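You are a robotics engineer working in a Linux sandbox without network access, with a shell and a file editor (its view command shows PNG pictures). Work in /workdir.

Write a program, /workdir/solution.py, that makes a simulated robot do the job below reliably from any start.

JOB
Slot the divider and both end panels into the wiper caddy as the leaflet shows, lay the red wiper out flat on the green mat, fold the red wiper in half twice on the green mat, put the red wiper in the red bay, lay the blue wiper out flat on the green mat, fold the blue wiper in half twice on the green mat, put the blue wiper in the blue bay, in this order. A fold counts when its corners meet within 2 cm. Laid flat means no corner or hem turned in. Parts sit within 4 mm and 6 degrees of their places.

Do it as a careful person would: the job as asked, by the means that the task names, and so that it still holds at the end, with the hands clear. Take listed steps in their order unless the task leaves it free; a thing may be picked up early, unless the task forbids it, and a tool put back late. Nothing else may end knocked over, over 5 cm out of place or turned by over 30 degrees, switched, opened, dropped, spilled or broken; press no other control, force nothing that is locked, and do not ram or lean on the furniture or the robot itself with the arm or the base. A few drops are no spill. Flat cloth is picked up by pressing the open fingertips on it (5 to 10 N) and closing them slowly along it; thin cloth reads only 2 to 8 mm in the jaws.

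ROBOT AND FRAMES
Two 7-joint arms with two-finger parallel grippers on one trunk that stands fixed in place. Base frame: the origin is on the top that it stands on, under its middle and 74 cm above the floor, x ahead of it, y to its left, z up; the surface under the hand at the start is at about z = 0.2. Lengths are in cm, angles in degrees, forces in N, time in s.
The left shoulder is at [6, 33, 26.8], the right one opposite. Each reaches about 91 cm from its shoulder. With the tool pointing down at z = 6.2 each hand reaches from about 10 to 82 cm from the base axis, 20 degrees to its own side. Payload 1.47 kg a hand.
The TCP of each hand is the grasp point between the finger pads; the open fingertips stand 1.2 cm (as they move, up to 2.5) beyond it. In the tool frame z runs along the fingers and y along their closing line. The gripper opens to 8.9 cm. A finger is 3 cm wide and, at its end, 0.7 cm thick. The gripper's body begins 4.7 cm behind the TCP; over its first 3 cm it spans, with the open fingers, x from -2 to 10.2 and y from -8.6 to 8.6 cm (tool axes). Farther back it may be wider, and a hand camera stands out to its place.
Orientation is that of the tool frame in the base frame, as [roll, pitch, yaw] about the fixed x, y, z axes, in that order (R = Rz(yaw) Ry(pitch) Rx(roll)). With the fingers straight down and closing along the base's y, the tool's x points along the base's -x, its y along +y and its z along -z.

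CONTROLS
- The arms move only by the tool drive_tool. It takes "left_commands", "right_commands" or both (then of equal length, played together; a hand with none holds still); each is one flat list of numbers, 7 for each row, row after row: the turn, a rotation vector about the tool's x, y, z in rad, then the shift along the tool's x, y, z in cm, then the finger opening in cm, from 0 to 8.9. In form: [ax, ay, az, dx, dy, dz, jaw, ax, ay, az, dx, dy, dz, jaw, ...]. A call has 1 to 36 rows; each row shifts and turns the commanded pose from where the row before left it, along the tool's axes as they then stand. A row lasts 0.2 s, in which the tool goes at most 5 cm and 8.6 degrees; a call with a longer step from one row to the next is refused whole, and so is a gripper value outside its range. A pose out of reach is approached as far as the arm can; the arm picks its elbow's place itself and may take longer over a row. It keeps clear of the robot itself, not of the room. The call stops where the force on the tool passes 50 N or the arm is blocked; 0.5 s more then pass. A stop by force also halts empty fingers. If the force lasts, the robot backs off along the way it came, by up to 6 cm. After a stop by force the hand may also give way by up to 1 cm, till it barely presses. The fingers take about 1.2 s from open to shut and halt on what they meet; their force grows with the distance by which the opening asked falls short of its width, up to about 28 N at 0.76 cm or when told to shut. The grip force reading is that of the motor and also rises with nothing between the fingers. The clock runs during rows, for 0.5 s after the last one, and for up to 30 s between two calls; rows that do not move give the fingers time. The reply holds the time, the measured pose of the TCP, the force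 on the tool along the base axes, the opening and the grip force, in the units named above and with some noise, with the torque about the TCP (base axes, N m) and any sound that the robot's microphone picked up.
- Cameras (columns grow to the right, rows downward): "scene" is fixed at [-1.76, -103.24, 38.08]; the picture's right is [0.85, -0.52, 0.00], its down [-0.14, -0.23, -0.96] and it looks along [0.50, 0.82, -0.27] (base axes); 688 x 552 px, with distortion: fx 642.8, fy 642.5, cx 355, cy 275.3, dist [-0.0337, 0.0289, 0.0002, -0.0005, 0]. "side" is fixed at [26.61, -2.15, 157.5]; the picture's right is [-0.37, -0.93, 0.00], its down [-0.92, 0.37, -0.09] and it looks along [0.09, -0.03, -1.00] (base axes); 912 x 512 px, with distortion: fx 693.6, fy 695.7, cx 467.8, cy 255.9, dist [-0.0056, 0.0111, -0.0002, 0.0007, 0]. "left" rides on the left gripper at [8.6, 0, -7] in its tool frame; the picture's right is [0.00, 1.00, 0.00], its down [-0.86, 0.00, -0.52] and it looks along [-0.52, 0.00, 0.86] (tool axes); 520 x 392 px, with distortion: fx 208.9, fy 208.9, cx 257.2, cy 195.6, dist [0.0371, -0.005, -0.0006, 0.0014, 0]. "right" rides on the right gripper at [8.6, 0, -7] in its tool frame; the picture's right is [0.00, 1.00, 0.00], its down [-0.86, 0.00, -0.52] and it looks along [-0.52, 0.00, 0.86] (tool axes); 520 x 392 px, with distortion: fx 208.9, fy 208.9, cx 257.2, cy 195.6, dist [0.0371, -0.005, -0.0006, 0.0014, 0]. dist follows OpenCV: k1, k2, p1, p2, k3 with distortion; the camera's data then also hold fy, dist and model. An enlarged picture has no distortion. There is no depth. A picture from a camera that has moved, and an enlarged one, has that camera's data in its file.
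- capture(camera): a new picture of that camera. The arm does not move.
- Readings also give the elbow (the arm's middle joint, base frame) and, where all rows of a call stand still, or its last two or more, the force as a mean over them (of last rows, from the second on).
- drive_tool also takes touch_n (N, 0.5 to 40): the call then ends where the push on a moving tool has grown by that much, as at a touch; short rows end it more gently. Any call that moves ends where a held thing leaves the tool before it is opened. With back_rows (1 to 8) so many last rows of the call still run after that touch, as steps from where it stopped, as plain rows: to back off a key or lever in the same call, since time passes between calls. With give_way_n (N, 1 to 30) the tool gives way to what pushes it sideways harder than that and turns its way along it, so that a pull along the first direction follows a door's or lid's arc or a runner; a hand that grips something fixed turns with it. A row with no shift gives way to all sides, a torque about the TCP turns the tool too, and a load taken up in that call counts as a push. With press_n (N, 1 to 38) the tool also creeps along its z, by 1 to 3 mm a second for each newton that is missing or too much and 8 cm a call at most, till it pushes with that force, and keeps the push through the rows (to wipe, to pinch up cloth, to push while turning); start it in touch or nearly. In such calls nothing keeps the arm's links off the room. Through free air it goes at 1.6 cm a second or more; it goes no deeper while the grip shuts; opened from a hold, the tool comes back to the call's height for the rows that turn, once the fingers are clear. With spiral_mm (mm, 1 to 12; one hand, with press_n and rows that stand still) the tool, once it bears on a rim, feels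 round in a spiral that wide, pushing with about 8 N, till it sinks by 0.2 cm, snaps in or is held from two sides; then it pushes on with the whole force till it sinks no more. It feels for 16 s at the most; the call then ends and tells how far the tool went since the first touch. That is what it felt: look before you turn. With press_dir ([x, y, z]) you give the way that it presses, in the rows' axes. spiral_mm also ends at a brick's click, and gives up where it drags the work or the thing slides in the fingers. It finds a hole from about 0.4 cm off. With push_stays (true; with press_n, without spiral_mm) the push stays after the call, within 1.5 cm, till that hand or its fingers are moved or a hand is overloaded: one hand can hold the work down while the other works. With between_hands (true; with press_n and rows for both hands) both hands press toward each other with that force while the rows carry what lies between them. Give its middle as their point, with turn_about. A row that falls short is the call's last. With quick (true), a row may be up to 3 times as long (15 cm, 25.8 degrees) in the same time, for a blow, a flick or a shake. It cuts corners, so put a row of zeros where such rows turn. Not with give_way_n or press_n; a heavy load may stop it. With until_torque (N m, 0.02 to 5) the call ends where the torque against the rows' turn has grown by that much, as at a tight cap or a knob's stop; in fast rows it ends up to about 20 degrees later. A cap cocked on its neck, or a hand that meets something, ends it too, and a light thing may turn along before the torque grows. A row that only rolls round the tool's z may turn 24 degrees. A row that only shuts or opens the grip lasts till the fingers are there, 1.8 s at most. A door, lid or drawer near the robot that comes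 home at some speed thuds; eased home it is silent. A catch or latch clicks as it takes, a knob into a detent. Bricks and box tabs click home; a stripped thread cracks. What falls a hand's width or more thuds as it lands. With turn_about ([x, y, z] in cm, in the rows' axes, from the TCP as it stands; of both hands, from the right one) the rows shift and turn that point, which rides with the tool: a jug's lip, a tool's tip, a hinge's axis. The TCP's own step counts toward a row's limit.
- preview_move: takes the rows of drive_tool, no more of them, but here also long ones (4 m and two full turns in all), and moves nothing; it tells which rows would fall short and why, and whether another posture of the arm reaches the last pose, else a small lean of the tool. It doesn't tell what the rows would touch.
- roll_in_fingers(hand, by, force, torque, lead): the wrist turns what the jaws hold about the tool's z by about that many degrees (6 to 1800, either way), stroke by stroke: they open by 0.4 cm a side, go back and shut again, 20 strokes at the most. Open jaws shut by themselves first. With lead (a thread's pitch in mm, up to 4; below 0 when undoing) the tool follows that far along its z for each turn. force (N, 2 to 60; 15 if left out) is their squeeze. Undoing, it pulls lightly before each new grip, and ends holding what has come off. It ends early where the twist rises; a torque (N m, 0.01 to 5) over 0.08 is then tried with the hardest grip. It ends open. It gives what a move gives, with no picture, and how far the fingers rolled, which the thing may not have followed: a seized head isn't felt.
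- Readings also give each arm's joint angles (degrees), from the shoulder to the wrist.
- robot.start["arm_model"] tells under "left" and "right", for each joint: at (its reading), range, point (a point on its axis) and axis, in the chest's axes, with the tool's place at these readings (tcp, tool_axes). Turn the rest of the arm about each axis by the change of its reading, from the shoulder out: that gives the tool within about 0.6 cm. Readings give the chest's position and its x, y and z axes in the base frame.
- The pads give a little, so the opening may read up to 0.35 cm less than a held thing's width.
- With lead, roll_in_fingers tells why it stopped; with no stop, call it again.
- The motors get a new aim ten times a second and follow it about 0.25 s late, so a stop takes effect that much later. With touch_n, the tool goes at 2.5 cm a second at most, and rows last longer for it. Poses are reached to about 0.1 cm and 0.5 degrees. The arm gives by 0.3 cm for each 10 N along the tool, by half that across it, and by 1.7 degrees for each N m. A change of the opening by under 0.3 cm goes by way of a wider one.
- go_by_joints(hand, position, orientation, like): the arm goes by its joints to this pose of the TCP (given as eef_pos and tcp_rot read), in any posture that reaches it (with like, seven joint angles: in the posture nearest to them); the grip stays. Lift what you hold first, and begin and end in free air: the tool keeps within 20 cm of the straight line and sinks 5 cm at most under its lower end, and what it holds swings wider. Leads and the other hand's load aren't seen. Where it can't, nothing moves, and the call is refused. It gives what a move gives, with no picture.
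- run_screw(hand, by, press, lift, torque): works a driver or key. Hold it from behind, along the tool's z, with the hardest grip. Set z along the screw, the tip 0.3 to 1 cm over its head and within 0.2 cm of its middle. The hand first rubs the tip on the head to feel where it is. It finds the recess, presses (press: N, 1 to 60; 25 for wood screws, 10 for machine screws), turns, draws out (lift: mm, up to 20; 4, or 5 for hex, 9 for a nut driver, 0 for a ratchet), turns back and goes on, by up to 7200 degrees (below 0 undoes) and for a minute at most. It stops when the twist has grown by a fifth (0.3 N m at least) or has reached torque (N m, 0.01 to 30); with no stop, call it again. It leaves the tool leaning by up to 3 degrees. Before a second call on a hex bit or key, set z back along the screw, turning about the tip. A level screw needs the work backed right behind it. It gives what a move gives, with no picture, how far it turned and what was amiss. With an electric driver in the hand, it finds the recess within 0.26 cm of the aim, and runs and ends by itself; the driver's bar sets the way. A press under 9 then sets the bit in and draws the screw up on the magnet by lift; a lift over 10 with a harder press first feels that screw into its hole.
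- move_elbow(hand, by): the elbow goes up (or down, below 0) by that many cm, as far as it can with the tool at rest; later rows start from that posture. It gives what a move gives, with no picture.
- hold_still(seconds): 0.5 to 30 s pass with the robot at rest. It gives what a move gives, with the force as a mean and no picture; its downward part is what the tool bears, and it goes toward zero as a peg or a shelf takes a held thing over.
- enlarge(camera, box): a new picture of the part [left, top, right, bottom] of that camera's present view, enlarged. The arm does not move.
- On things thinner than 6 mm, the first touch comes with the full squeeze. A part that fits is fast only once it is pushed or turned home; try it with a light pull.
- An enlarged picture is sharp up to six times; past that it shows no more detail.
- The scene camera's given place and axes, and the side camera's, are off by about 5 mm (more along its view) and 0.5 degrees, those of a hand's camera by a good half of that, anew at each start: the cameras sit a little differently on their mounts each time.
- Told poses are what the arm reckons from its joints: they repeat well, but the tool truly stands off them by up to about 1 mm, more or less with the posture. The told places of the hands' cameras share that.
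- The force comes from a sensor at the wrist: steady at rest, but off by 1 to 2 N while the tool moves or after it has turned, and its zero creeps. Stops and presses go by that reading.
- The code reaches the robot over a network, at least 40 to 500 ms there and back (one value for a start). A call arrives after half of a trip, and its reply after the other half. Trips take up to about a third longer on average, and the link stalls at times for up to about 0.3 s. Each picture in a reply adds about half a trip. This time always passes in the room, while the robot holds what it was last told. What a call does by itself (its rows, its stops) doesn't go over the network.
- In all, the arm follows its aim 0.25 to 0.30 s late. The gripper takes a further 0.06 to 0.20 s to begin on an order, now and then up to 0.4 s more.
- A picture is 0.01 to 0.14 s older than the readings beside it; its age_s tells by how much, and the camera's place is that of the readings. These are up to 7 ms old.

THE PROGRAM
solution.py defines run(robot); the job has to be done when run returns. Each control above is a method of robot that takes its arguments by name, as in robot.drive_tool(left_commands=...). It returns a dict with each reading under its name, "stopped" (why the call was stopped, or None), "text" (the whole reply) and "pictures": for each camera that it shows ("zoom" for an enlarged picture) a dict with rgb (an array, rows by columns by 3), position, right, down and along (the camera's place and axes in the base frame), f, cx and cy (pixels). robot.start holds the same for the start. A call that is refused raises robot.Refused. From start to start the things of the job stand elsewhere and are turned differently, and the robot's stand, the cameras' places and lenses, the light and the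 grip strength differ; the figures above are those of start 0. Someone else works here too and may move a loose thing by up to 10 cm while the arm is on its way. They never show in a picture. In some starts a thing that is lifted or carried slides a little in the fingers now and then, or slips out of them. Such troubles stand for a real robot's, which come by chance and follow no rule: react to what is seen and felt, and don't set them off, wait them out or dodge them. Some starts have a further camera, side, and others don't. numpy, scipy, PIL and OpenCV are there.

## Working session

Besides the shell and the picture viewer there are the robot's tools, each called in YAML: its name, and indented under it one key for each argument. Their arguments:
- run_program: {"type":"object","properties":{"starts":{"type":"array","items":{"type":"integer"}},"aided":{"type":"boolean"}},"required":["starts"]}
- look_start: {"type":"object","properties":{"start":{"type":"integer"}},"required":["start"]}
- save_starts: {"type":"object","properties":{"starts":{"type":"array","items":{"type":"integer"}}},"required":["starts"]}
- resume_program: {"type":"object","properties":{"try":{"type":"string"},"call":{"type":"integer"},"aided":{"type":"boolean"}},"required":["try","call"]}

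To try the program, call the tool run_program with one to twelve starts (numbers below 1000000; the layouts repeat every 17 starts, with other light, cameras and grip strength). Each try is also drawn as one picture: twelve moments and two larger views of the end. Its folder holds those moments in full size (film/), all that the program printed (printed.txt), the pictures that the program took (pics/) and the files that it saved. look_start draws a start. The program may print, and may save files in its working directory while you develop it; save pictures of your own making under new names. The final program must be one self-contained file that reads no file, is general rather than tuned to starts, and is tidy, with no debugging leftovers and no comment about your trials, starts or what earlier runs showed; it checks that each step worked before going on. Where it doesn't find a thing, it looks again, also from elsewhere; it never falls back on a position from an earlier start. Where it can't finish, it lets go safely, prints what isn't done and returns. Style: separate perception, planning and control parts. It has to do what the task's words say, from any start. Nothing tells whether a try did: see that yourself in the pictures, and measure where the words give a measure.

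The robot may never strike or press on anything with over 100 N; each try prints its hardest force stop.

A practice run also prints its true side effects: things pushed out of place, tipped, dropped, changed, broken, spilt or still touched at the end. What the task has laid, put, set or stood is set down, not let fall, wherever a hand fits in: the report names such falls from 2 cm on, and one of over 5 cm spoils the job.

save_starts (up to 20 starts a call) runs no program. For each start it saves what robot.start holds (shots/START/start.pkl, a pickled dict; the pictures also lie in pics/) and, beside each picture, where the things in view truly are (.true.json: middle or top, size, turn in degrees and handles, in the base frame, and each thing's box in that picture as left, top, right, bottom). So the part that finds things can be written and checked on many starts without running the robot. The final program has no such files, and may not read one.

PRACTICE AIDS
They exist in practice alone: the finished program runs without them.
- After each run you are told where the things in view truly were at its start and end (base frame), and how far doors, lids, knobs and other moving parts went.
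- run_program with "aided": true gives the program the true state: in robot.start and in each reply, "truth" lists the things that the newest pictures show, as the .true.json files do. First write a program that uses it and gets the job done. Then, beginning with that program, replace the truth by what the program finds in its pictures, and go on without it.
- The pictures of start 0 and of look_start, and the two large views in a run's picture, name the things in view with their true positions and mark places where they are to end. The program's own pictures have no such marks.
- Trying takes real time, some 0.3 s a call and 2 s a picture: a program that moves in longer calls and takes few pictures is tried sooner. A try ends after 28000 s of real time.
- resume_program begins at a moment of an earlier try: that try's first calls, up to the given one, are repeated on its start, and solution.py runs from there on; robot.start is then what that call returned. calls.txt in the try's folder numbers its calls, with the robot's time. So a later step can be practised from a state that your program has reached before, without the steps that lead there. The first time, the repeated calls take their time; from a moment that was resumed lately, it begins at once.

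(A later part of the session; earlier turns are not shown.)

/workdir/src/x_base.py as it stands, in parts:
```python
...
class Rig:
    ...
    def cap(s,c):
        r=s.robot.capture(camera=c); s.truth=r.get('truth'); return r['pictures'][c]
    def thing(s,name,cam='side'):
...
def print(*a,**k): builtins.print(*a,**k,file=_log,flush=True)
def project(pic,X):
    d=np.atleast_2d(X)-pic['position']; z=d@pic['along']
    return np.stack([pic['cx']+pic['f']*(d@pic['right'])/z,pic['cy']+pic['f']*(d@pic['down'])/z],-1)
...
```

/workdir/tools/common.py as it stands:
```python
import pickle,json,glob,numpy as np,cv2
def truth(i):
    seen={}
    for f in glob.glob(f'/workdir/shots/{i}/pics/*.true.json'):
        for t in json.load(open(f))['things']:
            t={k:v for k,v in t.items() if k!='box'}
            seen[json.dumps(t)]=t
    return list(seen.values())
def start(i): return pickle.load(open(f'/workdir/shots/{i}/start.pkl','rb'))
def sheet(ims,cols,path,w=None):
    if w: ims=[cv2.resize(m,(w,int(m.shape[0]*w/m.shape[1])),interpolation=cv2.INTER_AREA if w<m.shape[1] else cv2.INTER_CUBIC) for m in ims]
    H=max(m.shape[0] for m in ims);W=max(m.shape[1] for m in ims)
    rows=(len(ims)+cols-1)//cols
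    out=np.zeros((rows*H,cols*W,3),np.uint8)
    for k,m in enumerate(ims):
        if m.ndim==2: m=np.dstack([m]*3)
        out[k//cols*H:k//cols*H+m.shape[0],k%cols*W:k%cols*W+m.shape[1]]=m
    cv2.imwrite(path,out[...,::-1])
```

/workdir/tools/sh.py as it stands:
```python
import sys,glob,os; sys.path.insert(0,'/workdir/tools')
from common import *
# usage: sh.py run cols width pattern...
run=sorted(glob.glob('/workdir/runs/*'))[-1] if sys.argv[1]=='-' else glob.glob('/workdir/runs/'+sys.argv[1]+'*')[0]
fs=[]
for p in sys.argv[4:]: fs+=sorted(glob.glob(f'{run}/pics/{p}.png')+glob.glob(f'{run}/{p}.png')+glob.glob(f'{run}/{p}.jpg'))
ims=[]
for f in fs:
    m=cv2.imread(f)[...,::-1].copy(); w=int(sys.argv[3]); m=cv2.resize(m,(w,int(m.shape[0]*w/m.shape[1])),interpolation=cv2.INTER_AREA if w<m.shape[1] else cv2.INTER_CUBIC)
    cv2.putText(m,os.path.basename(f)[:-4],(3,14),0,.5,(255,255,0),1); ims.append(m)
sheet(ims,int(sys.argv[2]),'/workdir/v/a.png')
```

View /workdir/v/a.png

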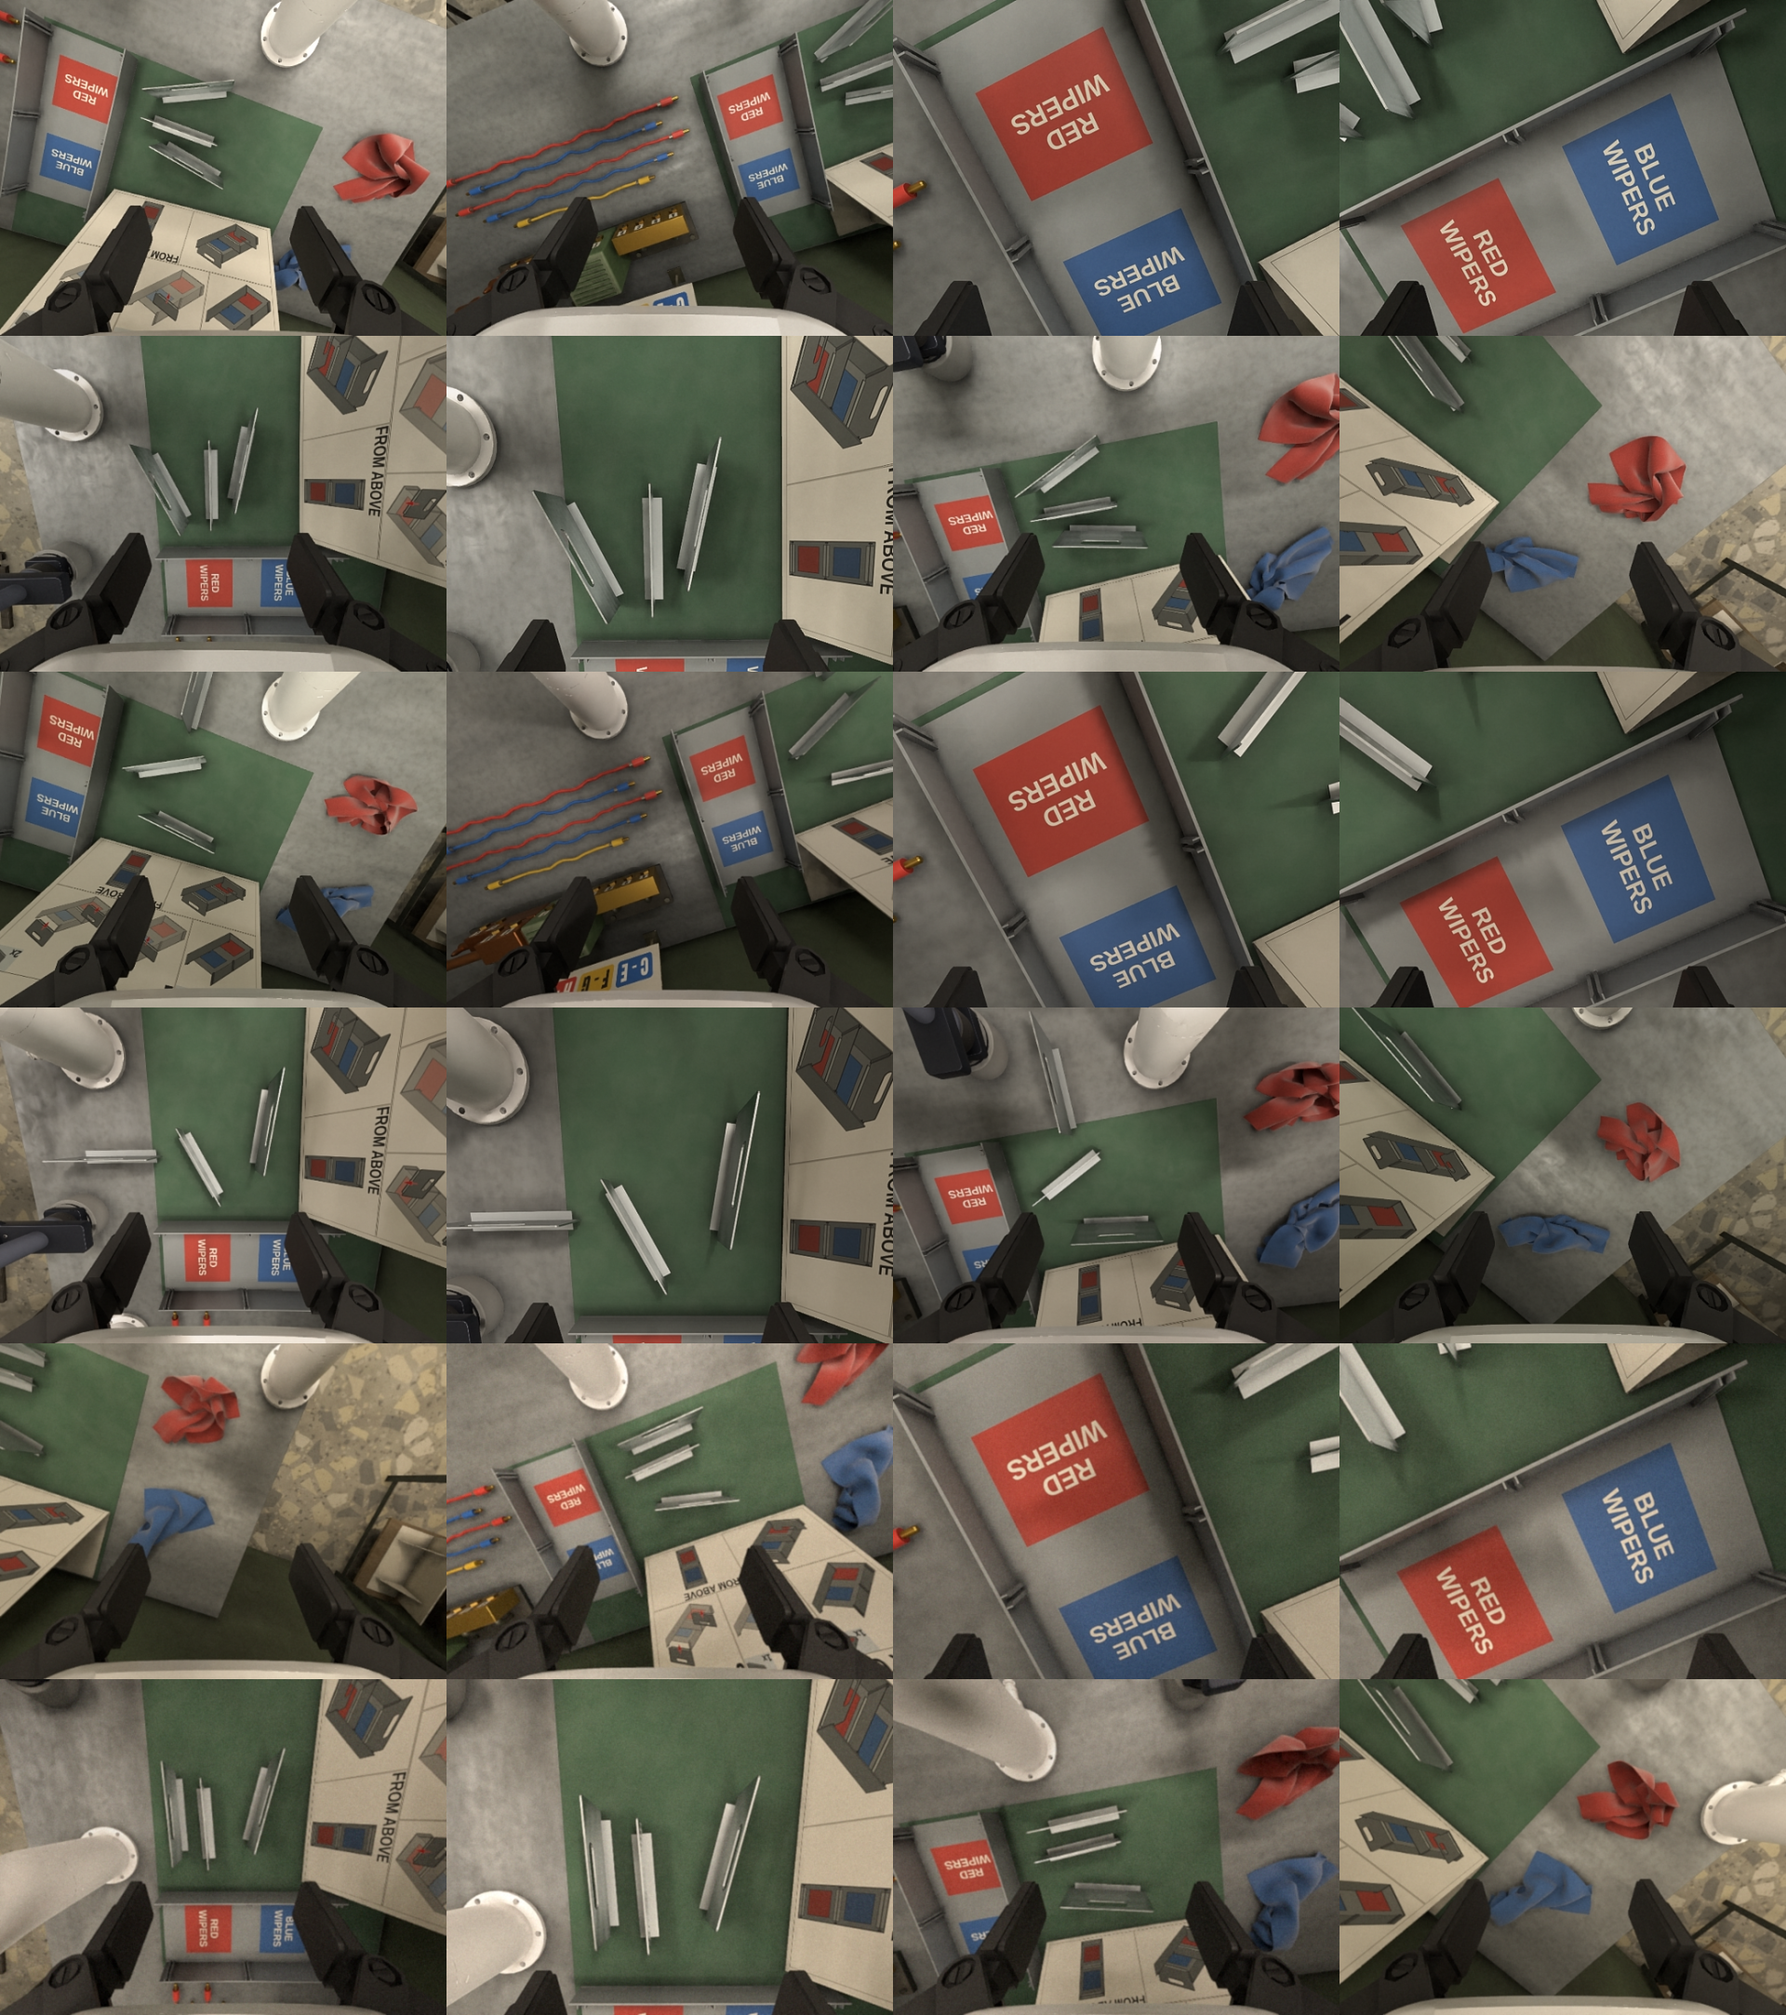

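```bash
cd /workdir && python - <<'E'
import sys; sys.path.insert(0,'tools')
from common import *
ims=[]
for i in range(17):
    s=start(i)
    for h in ('left','right'):
        m=s['pictures'][h]['rgb'].copy(); cv2.putText(m,f'{i}{h[0]}',(3,30),0,1,(255,255,0),2); ims.append(m)
sheet(ims,7,'v/a.png',260)
E
ls runs/005_start0/pics | grep png | tr '\n' ' '; python tools/sh.py 005 3 600 '*zoom*'; cp v/a.png v/b.png;  python - <<'E'
import sys; sys.path.insert(0,'/workdir/tools')
from common import *
ims=[]
for i in range(17):
    s=start(i)
    for h in ('left','right'):
        m=s['pictures'][h]['rgb'].copy(); cv2.putText(m,f'{i}{h[0]}',(3,30),0,1,(255,255,0),2); ims.append(m)
sheet(ims,7,'/workdir/v/a.png',260)
E
```

```text
000_left.png 000_right.png 000_scene.png 000_side.png 005_right.png 006_zoom.png 009_right.png 010_zoom.png 014_right.png 015_zoom.png 019_right.png 020_zoom.png 023_right.png 026_right.png 030_right.png 031_side.png 035_right.png 036_zoom.png 037_side.png 042_side.png 046_right.png 048_right.png 053_right.png 054_side.png 058_right.png 059_zoom.png 060_side.png 065_side.png 069_right.png 071_right.png 076_right.png 077_side.png 081_right.png 082_zoom.png 083_side.png 088_side.png 090_scene.png 
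```

View /workdir/v/a.png

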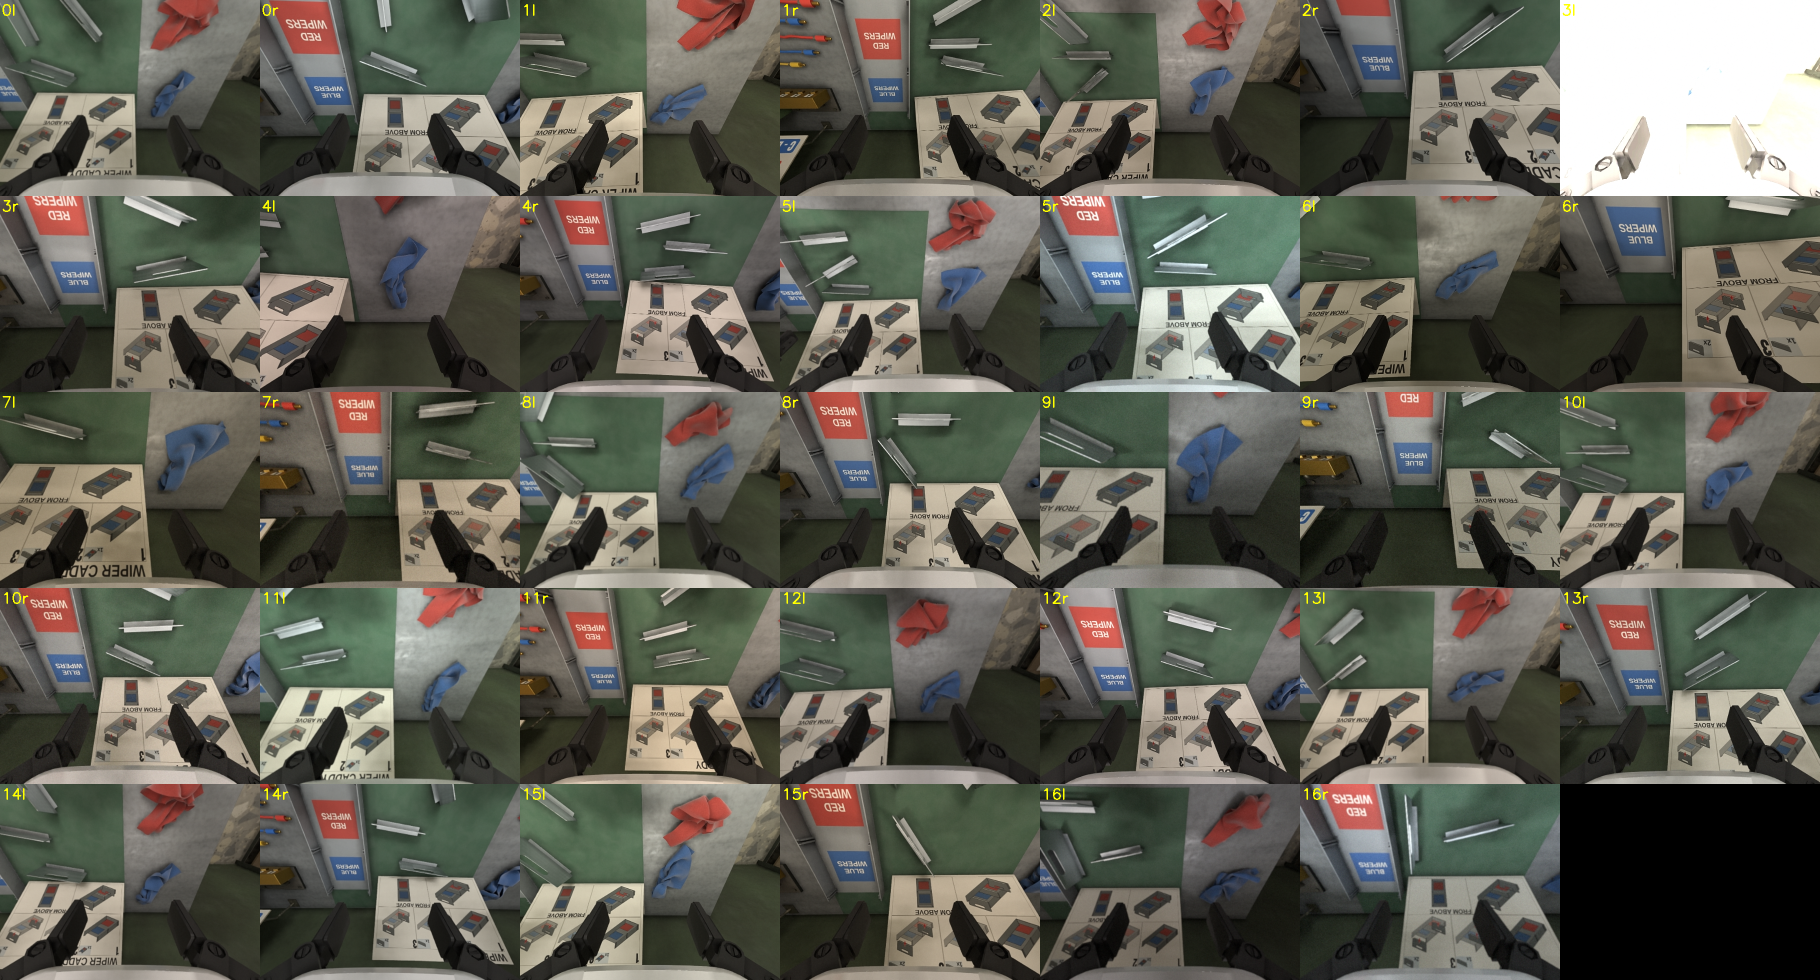

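View /workdir/v/b.png

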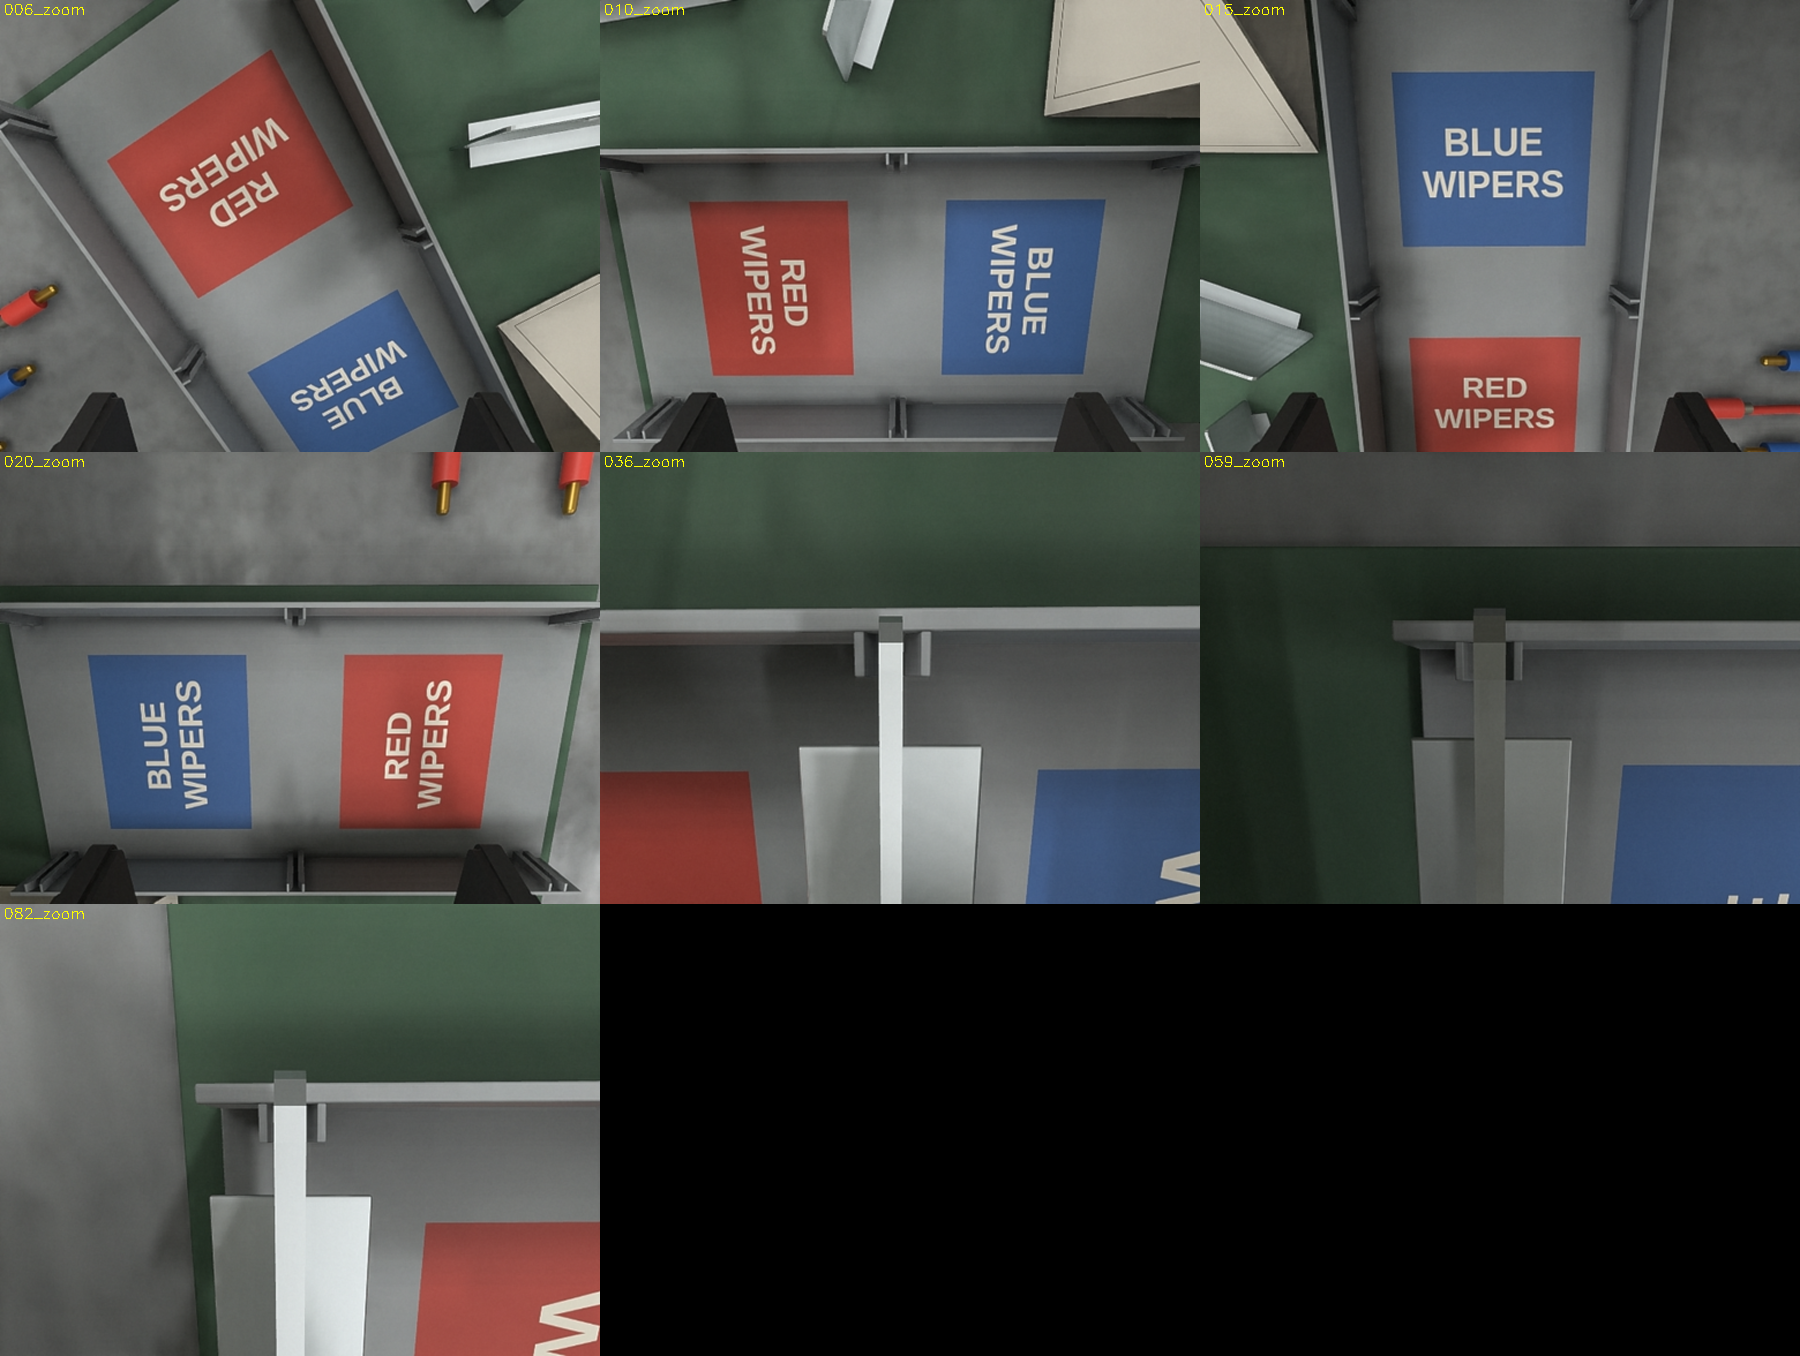

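save_starts:
  starts: [20,37,54,71,17,18,19,21,22,23,24,25,26,27,28,29,30,31,32,33]

```text
shots/20: start.pkl, pics/000_scene.true.json, pics/000_right.true.json, pics/000_left.true.json, pics/000_side.true.json
shots/37: start.pkl, pics/000_scene.true.json, pics/000_right.true.json, pics/000_left.true.json, pics/000_side.true.json
shots/54: start.pkl, pics/000_scene.true.json, pics/000_right.true.json, pics/000_left.true.json, pics/000_side.true.json
shots/71: start.pkl, pics/000_scene.true.json, pics/000_right.true.json, pics/000_left.true.json, pics/000_side.true.json
shots/17: start.pkl, pics/000_scene.true.json, pics/000_right.true.json, pics/000_left.true.json, pics/000_side.true.json
shots/18: start.pkl, pics/000_scene.true.json, pics/000_right.true.json, pics/000_left.true.json, pics/000_side.true.json
shots/19: start.pkl, pics/000_scene.true.json, pics/000_right.true.json, pics/000_left.true.json, pics/000_side.true.json
shots/21: start.pkl, pics/000_scene.true.json, pics/000_right.true.json, pics/000_left.true.json, pics/000_side.true.json
shots/22: start.pkl, pics/000_scene.true.json, pics/000_right.true.json, pics/000_left.true.json, pics/000_side.true.json
shots/23: start.pkl, pics/000_scene.true.json, pics/000_right.true.json, pics/000_left.true.json, pics/000_side.true.json
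shots/24: start.pkl, pics/000_scene.true.json, pics/000_right.true.json, pics/000_left.true.json, pics/000_side.true.json
shots/25: start.pkl, pics/000_scene.true.json, pics/000_right.true.json, pics/000_left.true.json, pics/000_side.true.json
shots/26: start.pkl, pics/000_scene.true.json, pics/000_right.true.json, pics/000_left.true.json, pics/000_side.true.json
shots/27: start.pkl, pics/000_scene.true.json, pics/000_right.true.json, pics/000_left.true.json, pics/000_side.true.json
shots/28: start.pkl, pics/000_scene.true.json, pics/000_right.true.json, pics/000_left.true.json, pics/000_side.true.json
shots/29: start.pkl, pics/000_scene.true.json, pics/000_right.true.json, pics/000_left.true.json, pics/000_side.true.json
shots/30: start.pkl, pics/000_scene.true.json, pics/000_right.true.json, pics/000_left.true.json, pics/000_side.true.json
shots/31: start.pkl, pics/000_scene.true.json, pics/000_right.true.json, pics/000_left.true.json, pics/000_side.true.json
shots/32: start.pkl, pics/000_scene.true.json, pics/000_right.true.json, pics/000_left.true.json, pics/000_side.true.json
shots/33: start.pkl, pics/000_scene.true.json, pics/000_right.true.json, pics/000_left.true.json, pics/000_side.true.json
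```

save_starts:
  starts: [1001,1002,1003,1004,1005,1006,1007,1008,1009,1010,1011,1012,1013,1014,1015,1016,1017,1018,1019,1020]

```text
shots/1001: start.pkl, pics/000_scene.true.json, pics/000_right.true.json, pics/000_left.true.json, pics/000_side.true.json
shots/1002: start.pkl, pics/000_scene.true.json, pics/000_right.true.json, pics/000_left.true.json, pics/000_side.true.json
shots/1003: start.pkl, pics/000_scene.true.json, pics/000_right.true.json, pics/000_left.true.json, pics/000_side.true.json
shots/1004: start.pkl, pics/000_scene.true.json, pics/000_right.true.json, pics/000_left.true.json, pics/000_side.true.json
shots/1005: start.pkl, pics/000_scene.true.json, pics/000_right.true.json, pics/000_left.true.json, pics/000_side.true.json
shots/1006: start.pkl, pics/000_scene.true.json, pics/000_right.true.json, pics/000_left.true.json, pics/000_side.true.json
shots/1007: start.pkl, pics/000_scene.true.json, pics/000_right.true.json, pics/000_left.true.json, pics/000_side.true.json
shots/1008: start.pkl, pics/000_scene.true.json, pics/000_right.true.json, pics/000_left.true.json, pics/000_side.true.json
shots/1009: start.pkl, pics/000_scene.true.json, pics/000_right.true.json, pics/000_left.true.json, pics/000_side.true.json
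shots/1010: start.pkl, pics/000_scene.true.json, pics/000_right.true.json, pics/000_left.true.json, pics/000_side.true.json
shots/1011: start.pkl, pics/000_scene.true.json, pics/000_right.true.json, pics/000_left.true.json, pics/000_side.true.json
shots/1012: start.pkl, pics/000_scene.true.json, pics/000_right.true.json, pics/000_left.true.json, pics/000_side.true.json
shots/1013: start.pkl, pics/000_scene.true.json, pics/000_right.true.json, pics/000_left.true.json, pics/000_side.true.json
shots/1014: start.pkl, pics/000_scene.true.json, pics/000_right.true.json, pics/000_left.true.json, pics/000_side.true.json
shots/1015: start.pkl, pics/000_scene.true.json, pics/000_right.true.json, pics/000_left.true.json, pics/000_side.true.json
shots/1016: start.pkl, pics/000_scene.true.json, pics/000_right.true.json, pics/000_left.true.json, pics/000_side.true.json
shots/1017: start.pkl, pics/000_scene.true.json, pics/000_right.true.json, pics/000_left.true.json, pics/000_side.true.json
shots/1018: start.pkl, pics/000_scene.true.json, pics/000_right.true.json, pics/000_left.true.json, pics/000_side.true.json
shots/1019: start.pkl, pics/000_scene.true.json, pics/000_right.true.json, pics/000_left.true.json, pics/000_side.true.json
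shots/1020: start.pkl, pics/000_scene.true.json, pics/000_right.true.json, pics/000_left.true.json, pics/000_side.true.json
```

```bash
cd /workdir && python - <<'E'
import sys,os; sys.path.insert(0,'/workdir/tools')
from common import *
ids=sorted(int(d) for d in os.listdir('shots'))
for i in ids:
    s=start(i); T=truth(i)
    f=lambda n:[t for t in T if t['name']==n]
    c=lambda t:np.round((t.get('centre') or t.get('top'))[:2],1).tolist()
    g=lambda n:[c(t) for t in f(n)][:2]
    if i%17 in (3,0,7) or any(np.median(p['rgb'])>170 or np.median(p['rgb'])<35 for p in s['pictures'].values()):
        print(i,i%17,{k:int(np.median(p['rgb'])) for k,p in s['pictures'].items()},g('wiper caddy'),[t['yaw'] for t in f('wiper caddy')],g('wiper caddy leaflet'),g('red wiper')[:1],g('caddy divider'),s['left_eef_pos'],round(s['pictures']['left']['f']))
E
```

```text
0 0 {'scene': 103, 'right': 85, 'left': 82, 'side': 71} [[41.5, -41.0]] [-90.0] [[61.0, -8.4]] [[25.8, 26.7]] [[24.1, -22.2]] [37.79, 10.21, 33.73] 209
3 3 {'scene': 101, 'right': 77, 'left': 255, 'side': 89} [[41.5, -36.0]] [-90.0] [[63.1, -2.0]] [[24.8, 32.2]] [[32.6, -12.7]] [45.93, 19.86, 29.16] 209
7 7 {'scene': 105, 'right': 70, 'left': 74, 'side': 74} [[36.5, -51.0]] [-90.0] [[58.4, -18.0]] [[19.4, 16.5]] [[27.4, -26.2]] [46.21, -1.63, 28.61] 209
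17 0 {'scene': 94, 'right': 75, 'left': 75, 'side': 112} [[41.5, -41.0]] [-90.0] [[61.0, -8.4]] [[25.8, 26.7]] [[24.1, -22.2]] [43.25, 16.71, 28.33] 209
20 3 {'scene': 96, 'right': 82, 'left': 82, 'side': 84} [[41.5, -36.0]] [-90.0] [[63.1, -2.0]] [[24.8, 32.2]] [[32.6, -12.7]] [46.2, 22.22, 31.92] 209
24 7 {'scene': 91, 'right': 60, 'left': 55, 'side': 83} [[36.5, -51.0]] [-90.0] [[58.4, -18.0]] [[19.4, 16.5]] [[27.4, -26.2]] [46.28, -0.48, 34.86] 209
37 3 {'scene': 95, 'right': 69, 'left': 79, 'side': 81} [[41.5, -36.0]] [-90.0] [[63.1, -2.0]] [[24.8, 32.2]] [[32.6, -12.7]] [41.12, 21.26, 29.03] 209
54 3 {'scene': 84, 'right': 76, 'left': 106, 'side': 81} [[41.5, -36.0]] [-90.0] [[63.1, -2.0]] [[24.8, 32.2]] [[32.6, -12.7]] [40.51, 22.36, 26.98] 209
71 3 {'scene': 112, 'right': 73, 'left': 85, 'side': 87} [[41.5, -36.0]] [-90.0] [[63.1, -2.0]] [[24.8, 32.2]] [[32.6, -12.7]] [35.79, 15.92, 33.43] 209
1003 0 {'scene': 88, 'right': 92, 'left': 94, 'side': 92} [[41.5, -41.0]] [-90.0] [[61.0, -8.4]] [[25.8, 26.7]] [[24.1, -22.2]] [44.54, 12.53, 24.72] 209
1006 3 {'scene': 79, 'right': 70, 'left': 72, 'side': 84} [[41.5, -36.0]] [-90.0] [[63.1, -2.0]] [[24.8, 32.2]] [[32.6, -12.7]] [41.95, 19.51, 30.07] 209
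1010 7 {'scene': 98, 'right': 88, 'left': 84, 'side': 101} [[36.5, -51.0]] [-90.0] [[58.4, -18.0]] [[19.4, 16.5]] [[27.4, -26.2]] [38.84, 4.84, 32.67] 209
1020 0 {'scene': 85, 'right': 86, 'left': 75, 'side': 87} [[41.5, -41.0]] [-90.0] [[61.0, -8.4]] [[25.8, 26.7]] [[24.1, -22.2]] [37.47, 11.37, 31.63] 209
```

```bash
mkdir -p /workdir/src && cd /workdir && cat > src/a_head.py <<'E'
"""Assemble the wiper caddy, then flatten, fold and stow the red and the blue wiper.

Parts: geometry, perception (pictures to places), planning (places to poses),
control (poses to motion) and the job that ties them together. Units: cm, degrees, N.
"""
import itertools
from dataclasses import dataclass, field

import cv2
import numpy as np
from scipy import ndimage, optimize
from scipy.spatial.transform import Rotation

# ---------------------------------------------------------------- robot and work pieces

HANDS = ("left", "right")
OTHER = {"left": "right", "right": "left"}
SIDE = {"left": 1, "right": -1}
SHOULDER = {"left": np.array([6.0, 33.0]), "right": np.array([6.0, -33.0])}
OPEN = 8.9
CAMERA_AT = np.array([8.6, 0.0, -7.0])
CAMERA_SLANT = 31.0

MAT_TOP = 0.2
CADDY_HALF = np.array([19.5, 9.3])
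CADDY_FLOOR, CADDY_RIM = 0.6, 5.7
SLOT_PITCH = 17.8
BAY_AT = {"red": -8.9, "blue": 8.9}
LABEL_HALF = np.array([5.6, 6.4])
PANEL_HALF, FOOT_HALF = 8.9, np.array([7.5, 1.4])
PANEL_HEIGHT = {"divider": 5.0, "end panel": 8.5}


class Trouble(Exception):
    """A step did not work out; the caller may look again and retry."""


# ---------------------------------------------------------------- geometry

DOWN = Rotation.from_euler("xyz", [180, 0, 180], degrees=True)


def norm(v):
    return np.linalg.norm(v, axis=-1)


def unit(v):
    return v / np.maximum(norm(v), 1e-9)[..., None]


def across(v):
    """The vector a quarter turn to the left of v."""
    return np.stack([-v[..., 1], v[..., 0]], -1)


def heading(v):
    return np.degrees(np.arctan2(v[..., 1], v[..., 0]))


def along(angle):
    a = np.radians(angle)
    return np.stack([np.cos(a), np.sin(a)], -1)


def wrap(angle, period=360.0):
    return (angle + period / 2) % period - period / 2


def lift(xy, z):
    xy = np.asarray(xy, float)
    return np.concatenate([xy, np.broadcast_to(np.asarray(z, float), xy.shape[:-1])[..., None]], -1)


def fit_line(points):
    """A point on and the direction of the line through the points, outliers set aside."""
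    dx, dy, x, y = cv2.fitLine(np.float32(points), cv2.DIST_HUBER, 0.05, 1e-3, 1e-3).ravel()
    return np.array([x, y], float), np.array([dx, dy], float)


def crossing(a, b):
    (p, d), (q, e) = a, b
    return p + d * ((q - p) @ across(e)) / (d @ across(e))


@dataclass
class Frame:
    """A place and a turn on the table."""
    origin: np.ndarray
    angle: float

    @property
    def axes(self):
        return np.array([along(self.angle), along(self.angle + 90)])

    def out(self, local):
        return self.origin + np.asarray(local, float) @ self.axes

    def into(self, points):
        return (np.asarray(points, float) - self.origin) @ self.axes.T


def pose(xy, z, yaw, jaw, tilt=(0.0, 0.0)):
    """[x, y, z, yaw, tilt x, tilt y, jaw]. At yaw 0 the camera is on the hand's -x side and
    the jaws close along y; yaw is not wrapped, so that it tells how the wrist is wound."""
    return np.array([xy[0], xy[1], z, yaw, tilt[0], tilt[1], jaw], float)


def leaning(direction, angle):
    """The tilt that takes the wrist toward a direction."""
    return across(np.asarray(direction, float)) * angle


def attitude(p):
    return (Rotation.from_rotvec([p[4], p[5], 0], degrees=True)
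            * Rotation.from_euler("z", p[3], degrees=True) * DOWN)


def pose_from(position, rotation, like):
    """The pose of a measured tool, with the winding and the jaw of a known pose."""
    finger = rotation.apply([0, 0, 1.0])
    axis = np.cross([0, 0, -1.0], finger)
    tilt = unit(axis) * np.degrees(np.arctan2(norm(axis), -finger[2]))
    x = (Rotation.from_rotvec(tilt, degrees=True).inv() * rotation * DOWN.inv()).apply([1.0, 0, 0])
    return pose(position, position[2], like[3] + wrap(heading(x) - like[3]), like[6], tilt)


def moved(p, xy=(0.0, 0.0), dz=0.0, z=None, jaw=None):
    q = p.copy()
    q[:2] += xy
    q[2] = q[2] + dz if z is None else z
    if jaw is not None:
        q[6] = jaw
    return q
E
cat > src/b_view.py <<'E'


# ---------------------------------------------------------------- perception: pictures

class View:
    """One picture with its camera, corrected by the camera's mounting error."""

    def __init__(self, picture, hand=None, error=None):
        self.picture, self.hand = picture, hand
        self.rgb = np.asarray(picture["rgb"], np.float32)
        self.focal = np.array([picture["f"], picture.get("fy", picture["f"])], float)
        self.centre = np.array([picture["cx"], picture["cy"]], float)
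        self.lens = np.array(picture.get("dist", [0.0] * 5), float)
        self.correct(np.zeros(6) if error is None else error)

    def correct(self, error):
        told = np.array([self.picture[k] for k in ("right", "down", "along")], float)
        told = Rotation.from_matrix(told).as_matrix()
        self.axes = Rotation.from_rotvec(error[3:], degrees=True).as_matrix() @ told
        self.eye = np.array(self.picture["position"], float) + error[:3] @ told

    def project(self, points):
        c = (points - self.eye) @ self.axes.T
        depth = np.maximum(c[..., 2], 1e-3)
        x, y = np.clip(c[..., 0] / depth, -1.8, 1.8), np.clip(c[..., 1] / depth, -1.8, 1.8)
        k1, k2, p1, p2, k3 = self.lens
        r = x * x + y * y
        gain = 1 + r * (k1 + r * (k2 + r * k3))
        bent = np.stack([x * gain + 2 * p1 * x * y + p2 * (r + 2 * x * x),
                         y * gain + p1 * (r + 2 * y * y) + 2 * p2 * x * y], -1)
        return bent * self.focal + self.centre

    def rays(self, pixels):
        """Pixels as directions in the camera's own axes, at depth 1."""
        matrix = np.array([[self.focal[0], 0, self.centre[0]], [0, self.focal[1], self.centre[1]], [0, 0, 1]])
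        flat = cv2.undistortPoints(np.asarray(pixels, float).reshape(-1, 1, 2), matrix, self.lens)
        return lift(flat.reshape(-1, 2), 1.0)

    def hit(self, rays, z):
        d = rays @ self.axes
        return self.eye[:2] + d[:, :2] * ((z - self.eye[2]) / np.minimum(d[:, 2], -0.05))[:, None]

    def ground(self, pixels, z):
        return self.hit(self.rays(pixels), z)

    def sample(self, image, pixels):
        flat = np.float32(pixels).reshape(-1, 2)
        padded = np.concatenate([flat, np.zeros((-len(flat) % 512, 2), np.float32)]).reshape(-1, 512, 2)
        values = cv2.remap(image, padded, None, cv2.INTER_LINEAR, borderMode=cv2.BORDER_REPLICATE)
        values = values.reshape(-1, *image.shape[2:])[:len(flat)]
        return values.reshape(*pixels.shape[:-1], *image.shape[2:])

    def shows(self, points, margin=2):
        """Which points are in the picture and not behind the open fingers."""
        uv = self.project(points)
        rows, columns = self.rgb.shape[:2]
        c = (points - self.eye) @ self.axes.T
        x, y = np.abs(c[..., 0]) / np.maximum(c[..., 2], 1e-3), c[..., 1] / np.maximum(c[..., 2], 1e-3)
        free = (y < 0.12) | ((y < 0.7) & (x < 0.36)) | ((y < 0.5) & (x > 0.6 + y))
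        return ((uv.min(-1) >= margin) & (uv[..., 0] < columns - margin) & (uv[..., 1] < rows - margin)
                & (free | (self.hand is None)))

    def tint(self, colour):
        """How much each pixel leans to a colour, whatever its brightness."""
        smooth = cv2.GaussianBlur(self.rgb, (0, 0), 0.8)
        r, g, b = np.moveaxis(smooth, -1, 0)
        lead = {"red": r - np.maximum(g, b), "blue": b - np.maximum(r, g) / 2 - r / 2,
                "green": g - np.maximum(r, b) / 2 - r / 2}[colour]
        return lead / (r + g + b + 30)


def is_usable(picture):
    grey = np.asarray(picture["rgb"]).min(-1)
    return 10 < np.median(grey) < 215


def blobs(mask, least):
    found, _ = cv2.findContours(np.uint8(mask), cv2.RETR_EXTERNAL, cv2.CHAIN_APPROX_NONE)
    return [c[:, 0].astype(float) for c in found if cv2.contourArea(c) >= least]


def area_of(outline):
    return abs(cv2.contourArea(np.float32(outline)))


def step_offsets(profiles, offsets):
    """Where each profile falls most steeply, and by how much."""
    fall = ndimage.gaussian_filter1d(-np.gradient(profiles, axis=1), 1.0, axis=1)
    k = np.clip(fall.argmax(1), 1, len(offsets) - 2)
    rows = np.arange(len(k))
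    a, b, c = fall[rows, k - 1], fall[rows, k], fall[rows, k + 1]
    shift = np.clip(0.5 * (a - c) / np.minimum(a - 2 * b + c, -1e-9), -1, 1)
    return offsets[k] + shift * (offsets[1] - offsets[0]), b


# ---------------------------------------------------------------- perception: caddy, mat, leaflet

TINT_LEAST = {"red": 0.11, "blue": 0.075, "green": 0.035}


def label_sightings(view):
    """Middle and long direction of each red or blue patch that has the shape of a bay label."""
    found = {}
    for colour in BAY_AT:
        found[colour] = []
        for blob in blobs(view.tint(colour) > TINT_LEAST[colour], 150):
            outline = view.ground(blob, CADDY_FLOOR)
            hull = cv2.convexHull(np.float32(outline))[:, 0]
            middle, size, _ = cv2.minAreaRect(hull)
            if 7 < min(size) and max(size) < 15.5 and area_of(hull) > 0.8 * size[0] * size[1]:
                found[colour].append((np.array(middle), size[0] * size[1]))
    return found


def find_caddy(view):
    """The caddy's frame (x from the red to the blue bay) from its two labels, or None."""
    seen = label_sightings(view)
    pairs = [(abs(norm(blue - red) - SLOT_PITCH) - (a + b) / 100, red, blue)
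             for (red, a), (blue, b) in itertools.product(seen["red"], seen["blue"])
             if abs(norm(blue - red) - SLOT_PITCH) < 2.5]
    if not pairs:
        return None
    _, red, blue = min(pairs, key=lambda pair: pair[0])
    return Frame((red + blue) / 2, float(heading(blue - red)))


def label_edges(view, caddy, reach):
    """Rays to the labels' edges: (rays, axis of the caddy, where the edge lies on that axis)."""
    offsets = np.linspace(-reach, reach, 31)
    edges = []
    for colour, at in BAY_AT.items():
        tint, middle = view.tint(colour) * (view.rgb.sum(-1) + 30), np.array([at, 0.0])
        for axis, sign in itertools.product((0, 1), (-1, 1)):
            outward, lengthwise = np.eye(2)[axis] * sign, np.eye(2)[1 - axis]
            stations = np.linspace(-0.8, 0.8, 12)[:, None] * LABEL_HALF * lengthwise
            stations = stations + middle + outward * LABEL_HALF
            points = lift(caddy.out(stations[:, None] + offsets[:, None] * outward), CADDY_FLOOR)
            shift, strength = step_offsets(view.sample(tint, view.project(points)), offsets)
            found = lift(caddy.out(stations + shift[:, None] * outward), CADDY_FLOOR)
            sight = view.eye + (found - view.eye) * (view.eye[2] - CADDY_RIM) / (view.eye[2] - CADDY_FLOOR)
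            clear = np.abs(caddy.into(sight[:, :2])[:, 1]) < CADDY_HALF[1] - 0.8
            good = view.shows(points).all(1) & clear & (strength > 0.4 * strength.max()) & (strength > 1)
            if good.sum() >= 4:
                edges.append((view.rays(view.project(found[good])), axis, stations[0, axis]))
    return edges


def calibrate(views, caddy, errors):
    """Fit the caddy's frame and the mounting errors of the cameras to the labels' edges."""
    hands = sorted({view.hand for view in views})
    spread = np.tile([0.3, 0.3, 0.3, 0.3, 0.3, 0.3], len(hands))
    x = np.concatenate([caddy.origin, [caddy.angle, 0.0], *[errors[hand] for hand in hands]])

    def apply(x):
        for view in views:
            k = 4 + 6 * hands.index(view.hand)
            view.correct(x[k:k + 6])
        return Frame(x[:2], x[2])

    def misfit(x, edges):
        frame, parts = apply(x), [x[4:] / spread, x[3:4] / 0.05]
        for view, found in zip(views, edges):
            scatter = 0.002 * norm(view.eye - lift(caddy.origin, 0))
            for rays, axis, at in found:
                local = frame.into(view.hit(rays, CADDY_FLOOR))[:, axis]
                outward = np.sign(at if axis else abs(at) - SLOT_PITCH / 2) * (1 if axis else np.sign(at))
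                parts.append((local - at - outward * x[3]) / scatter)
        return np.concatenate(parts)

    for reach in (1.5, 0.7, 0.5):
        frame = apply(x)
        edges = [label_edges(view, frame, reach) for view in views]
        if sum(len(found) for found in edges) < 5:
            raise Trouble("the caddy's labels are not in sight")
        fit = optimize.least_squares(misfit, x, args=(edges,), loss="soft_l1")
        x = fit.x
    found = {hand: x[4 + 6 * k:10 + 6 * k] for k, hand in enumerate(hands)}
    return apply(x), {**errors, **found}, float(np.median(np.abs(fit.fun)))
E
cat src/a_head.py src/b_view.py > /tmp/m.py; cat > /tmp/t1.py <<'E'
import sys,time; sys.path[:0]=['/tmp','/workdir/tools']
from m import *; import m
from common import *
np.set_printoptions(precision=2,suppress=True,linewidth=200)
for s in (1,3,6,7,12,15):
    D=pickle.load(open(f'/workdir/runs/007_start{s}/data.pkl','rb'))
    T=[t for t in truth(s) if t['name']=='wiper caddy'][0]['centre']
    V=[View(d['pic'],d['hand']) for d in D]
    print(s,T,[(lambda f:None if f is None else np.round([*f.origin,f.angle],1).tolist())(find_caddy(v)) for v in V[:6]])
    W=[v for v,d in zip(V,D) if d['tag']=='caddy']+[V[1]]
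    c=find_caddy(W[1]); t=time.time()
    c,e,r=calibrate(W,c,{h:np.zeros(6) for h in HANDS}); print('   ',c.origin-T[:2],round(c.angle,2),e['right'],round(r,2),round(time.time()-t,2))
    R={}
    for v in W[:3]:
        for rays,axis,at in label_edges(v,c,.7): R.setdefault((axis,round(at,1)),[]).append(np.median(c.into(v.hit(rays,.6))[:,axis]))
    print('   ',{k:round(float(np.mean(x)),2) for k,x in sorted(R.items())})
E
python /tmp/t1.py
```

```text
1 [41.5, -6.0, 3.0] [[41.5, -6.5, -0.2], [41.2, -5.8, 0.2], [41.2, -5.9, 0.2], None, [41.6, -5.6, 0.2], [41.8, -5.9, 0.2]]
    [0.02 0.09] 0.16 [ 0.03  0.15  0.34  0.16 -0.11 -0.12] 1.3 0.39
    {(0, np.float64(-14.5)): -14.31, (0, np.float64(-3.3)): -3.39, (0, np.float64(3.3)): 3.38, (0, np.float64(14.5)): 14.32, (1, np.float64(-6.4)): -6.47, (1, np.float64(6.4)): 6.45}
3 [41.5, -36.0, 3.0] [None, [41.8, -36.1, 0.2], [41.7, -36.1, 0.2], None, [41.3, -36.0, 0.4], [41.4, -35.6, 0.2]]
    [-0.01  0.19] 0.12 [ 0.03 -0.37  0.66  0.13 -0.16 -0.17] 1.09 0.4
    {(0, np.float64(-14.5)): -14.31, (0, np.float64(-3.3)): -3.38, (0, np.float64(3.3)): 3.38, (0, np.float64(14.5)): 14.29, (1, np.float64(-6.4)): -6.46, (1, np.float64(6.4)): 6.45}
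6 [36.5, -11.0, 3.0] [[36.6, -11.4, -0.3], [36.6, -11.3, 0.2], [36.7, -11.3, 0.1], None, [36.1, -11.1, 0.3], [36.3, -10.5, 0.1]]
    [-0.02  0.1 ] 0.12 [-0.02 -0.3   0.15 -0.07 -0.5  -0.13] 1.28 0.51
    {(0, np.float64(-14.5)): -14.33, (0, np.float64(-3.3)): -3.38, (0, np.float64(3.3)): 3.38, (0, np.float64(14.5)): 14.35, (1, np.float64(-6.4)): -6.47, (1, np.float64(6.4)): 6.46}
7 [36.5, -51.0, 3.0] [None, [36.4, -50.3, 7.7], [36.5, -51.1, -0.2], None, [36.4, -51.0, 0.0], [36.5, -50.9, -0.2]]
    [-0.03  0.03] 0.49 [-0.18  0.09  0.67 -0.36 -0.48  0.43] 1.17 0.43
    {(0, np.float64(-14.5)): -14.33, (0, np.float64(-3.3)): -3.38, (0, np.float64(3.3)): 3.36, (0, np.float64(14.5)): 14.31, (1, np.float64(-6.4)): -6.46, (1, np.float64(6.4)): 6.46}
12 [41.5, -26.0, 3.0] [None, [41.3, -26.3, -0.2], [41.3, -26.2, -0.3], None, [41.1, -25.9, -0.1], [41.6, -25.7, -0.3]]
    [-0.09  0.08] -0.08 [-0.17  0.    0.38 -0.07 -0.79  0.07] 1.4 0.4
    {(0, np.float64(-14.5)): -14.33, (0, np.float64(-3.3)): -3.38, (0, np.float64(3.3)): 3.39, (0, np.float64(14.5)): 14.31, (1, np.float64(-6.4)): -6.47, (1, np.float64(6.4)): 6.44}
15 [41.5, -31.0, 3.0] [None, [41.6, -30.8, 0.1], [41.6, -30.9, 0.1], None, [41.6, -31.1, 0.2], [41.4, -31.2, 0.1]]
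    [ 0.01 -0.01] 0.33 [-0.19 -0.07  0.27  0.06 -0.05  0.2 ] 1.11 0.48
    {(0, np.float64(-14.5)): -14.33, (0, np.float64(-3.3)): -3.38, (0, np.float64(3.3)): 3.37, (0, np.float64(14.5)): 14.31, (1, np.float64(-6.4)): -6.47, (1, np.float64(6.4)): 6.46}
```

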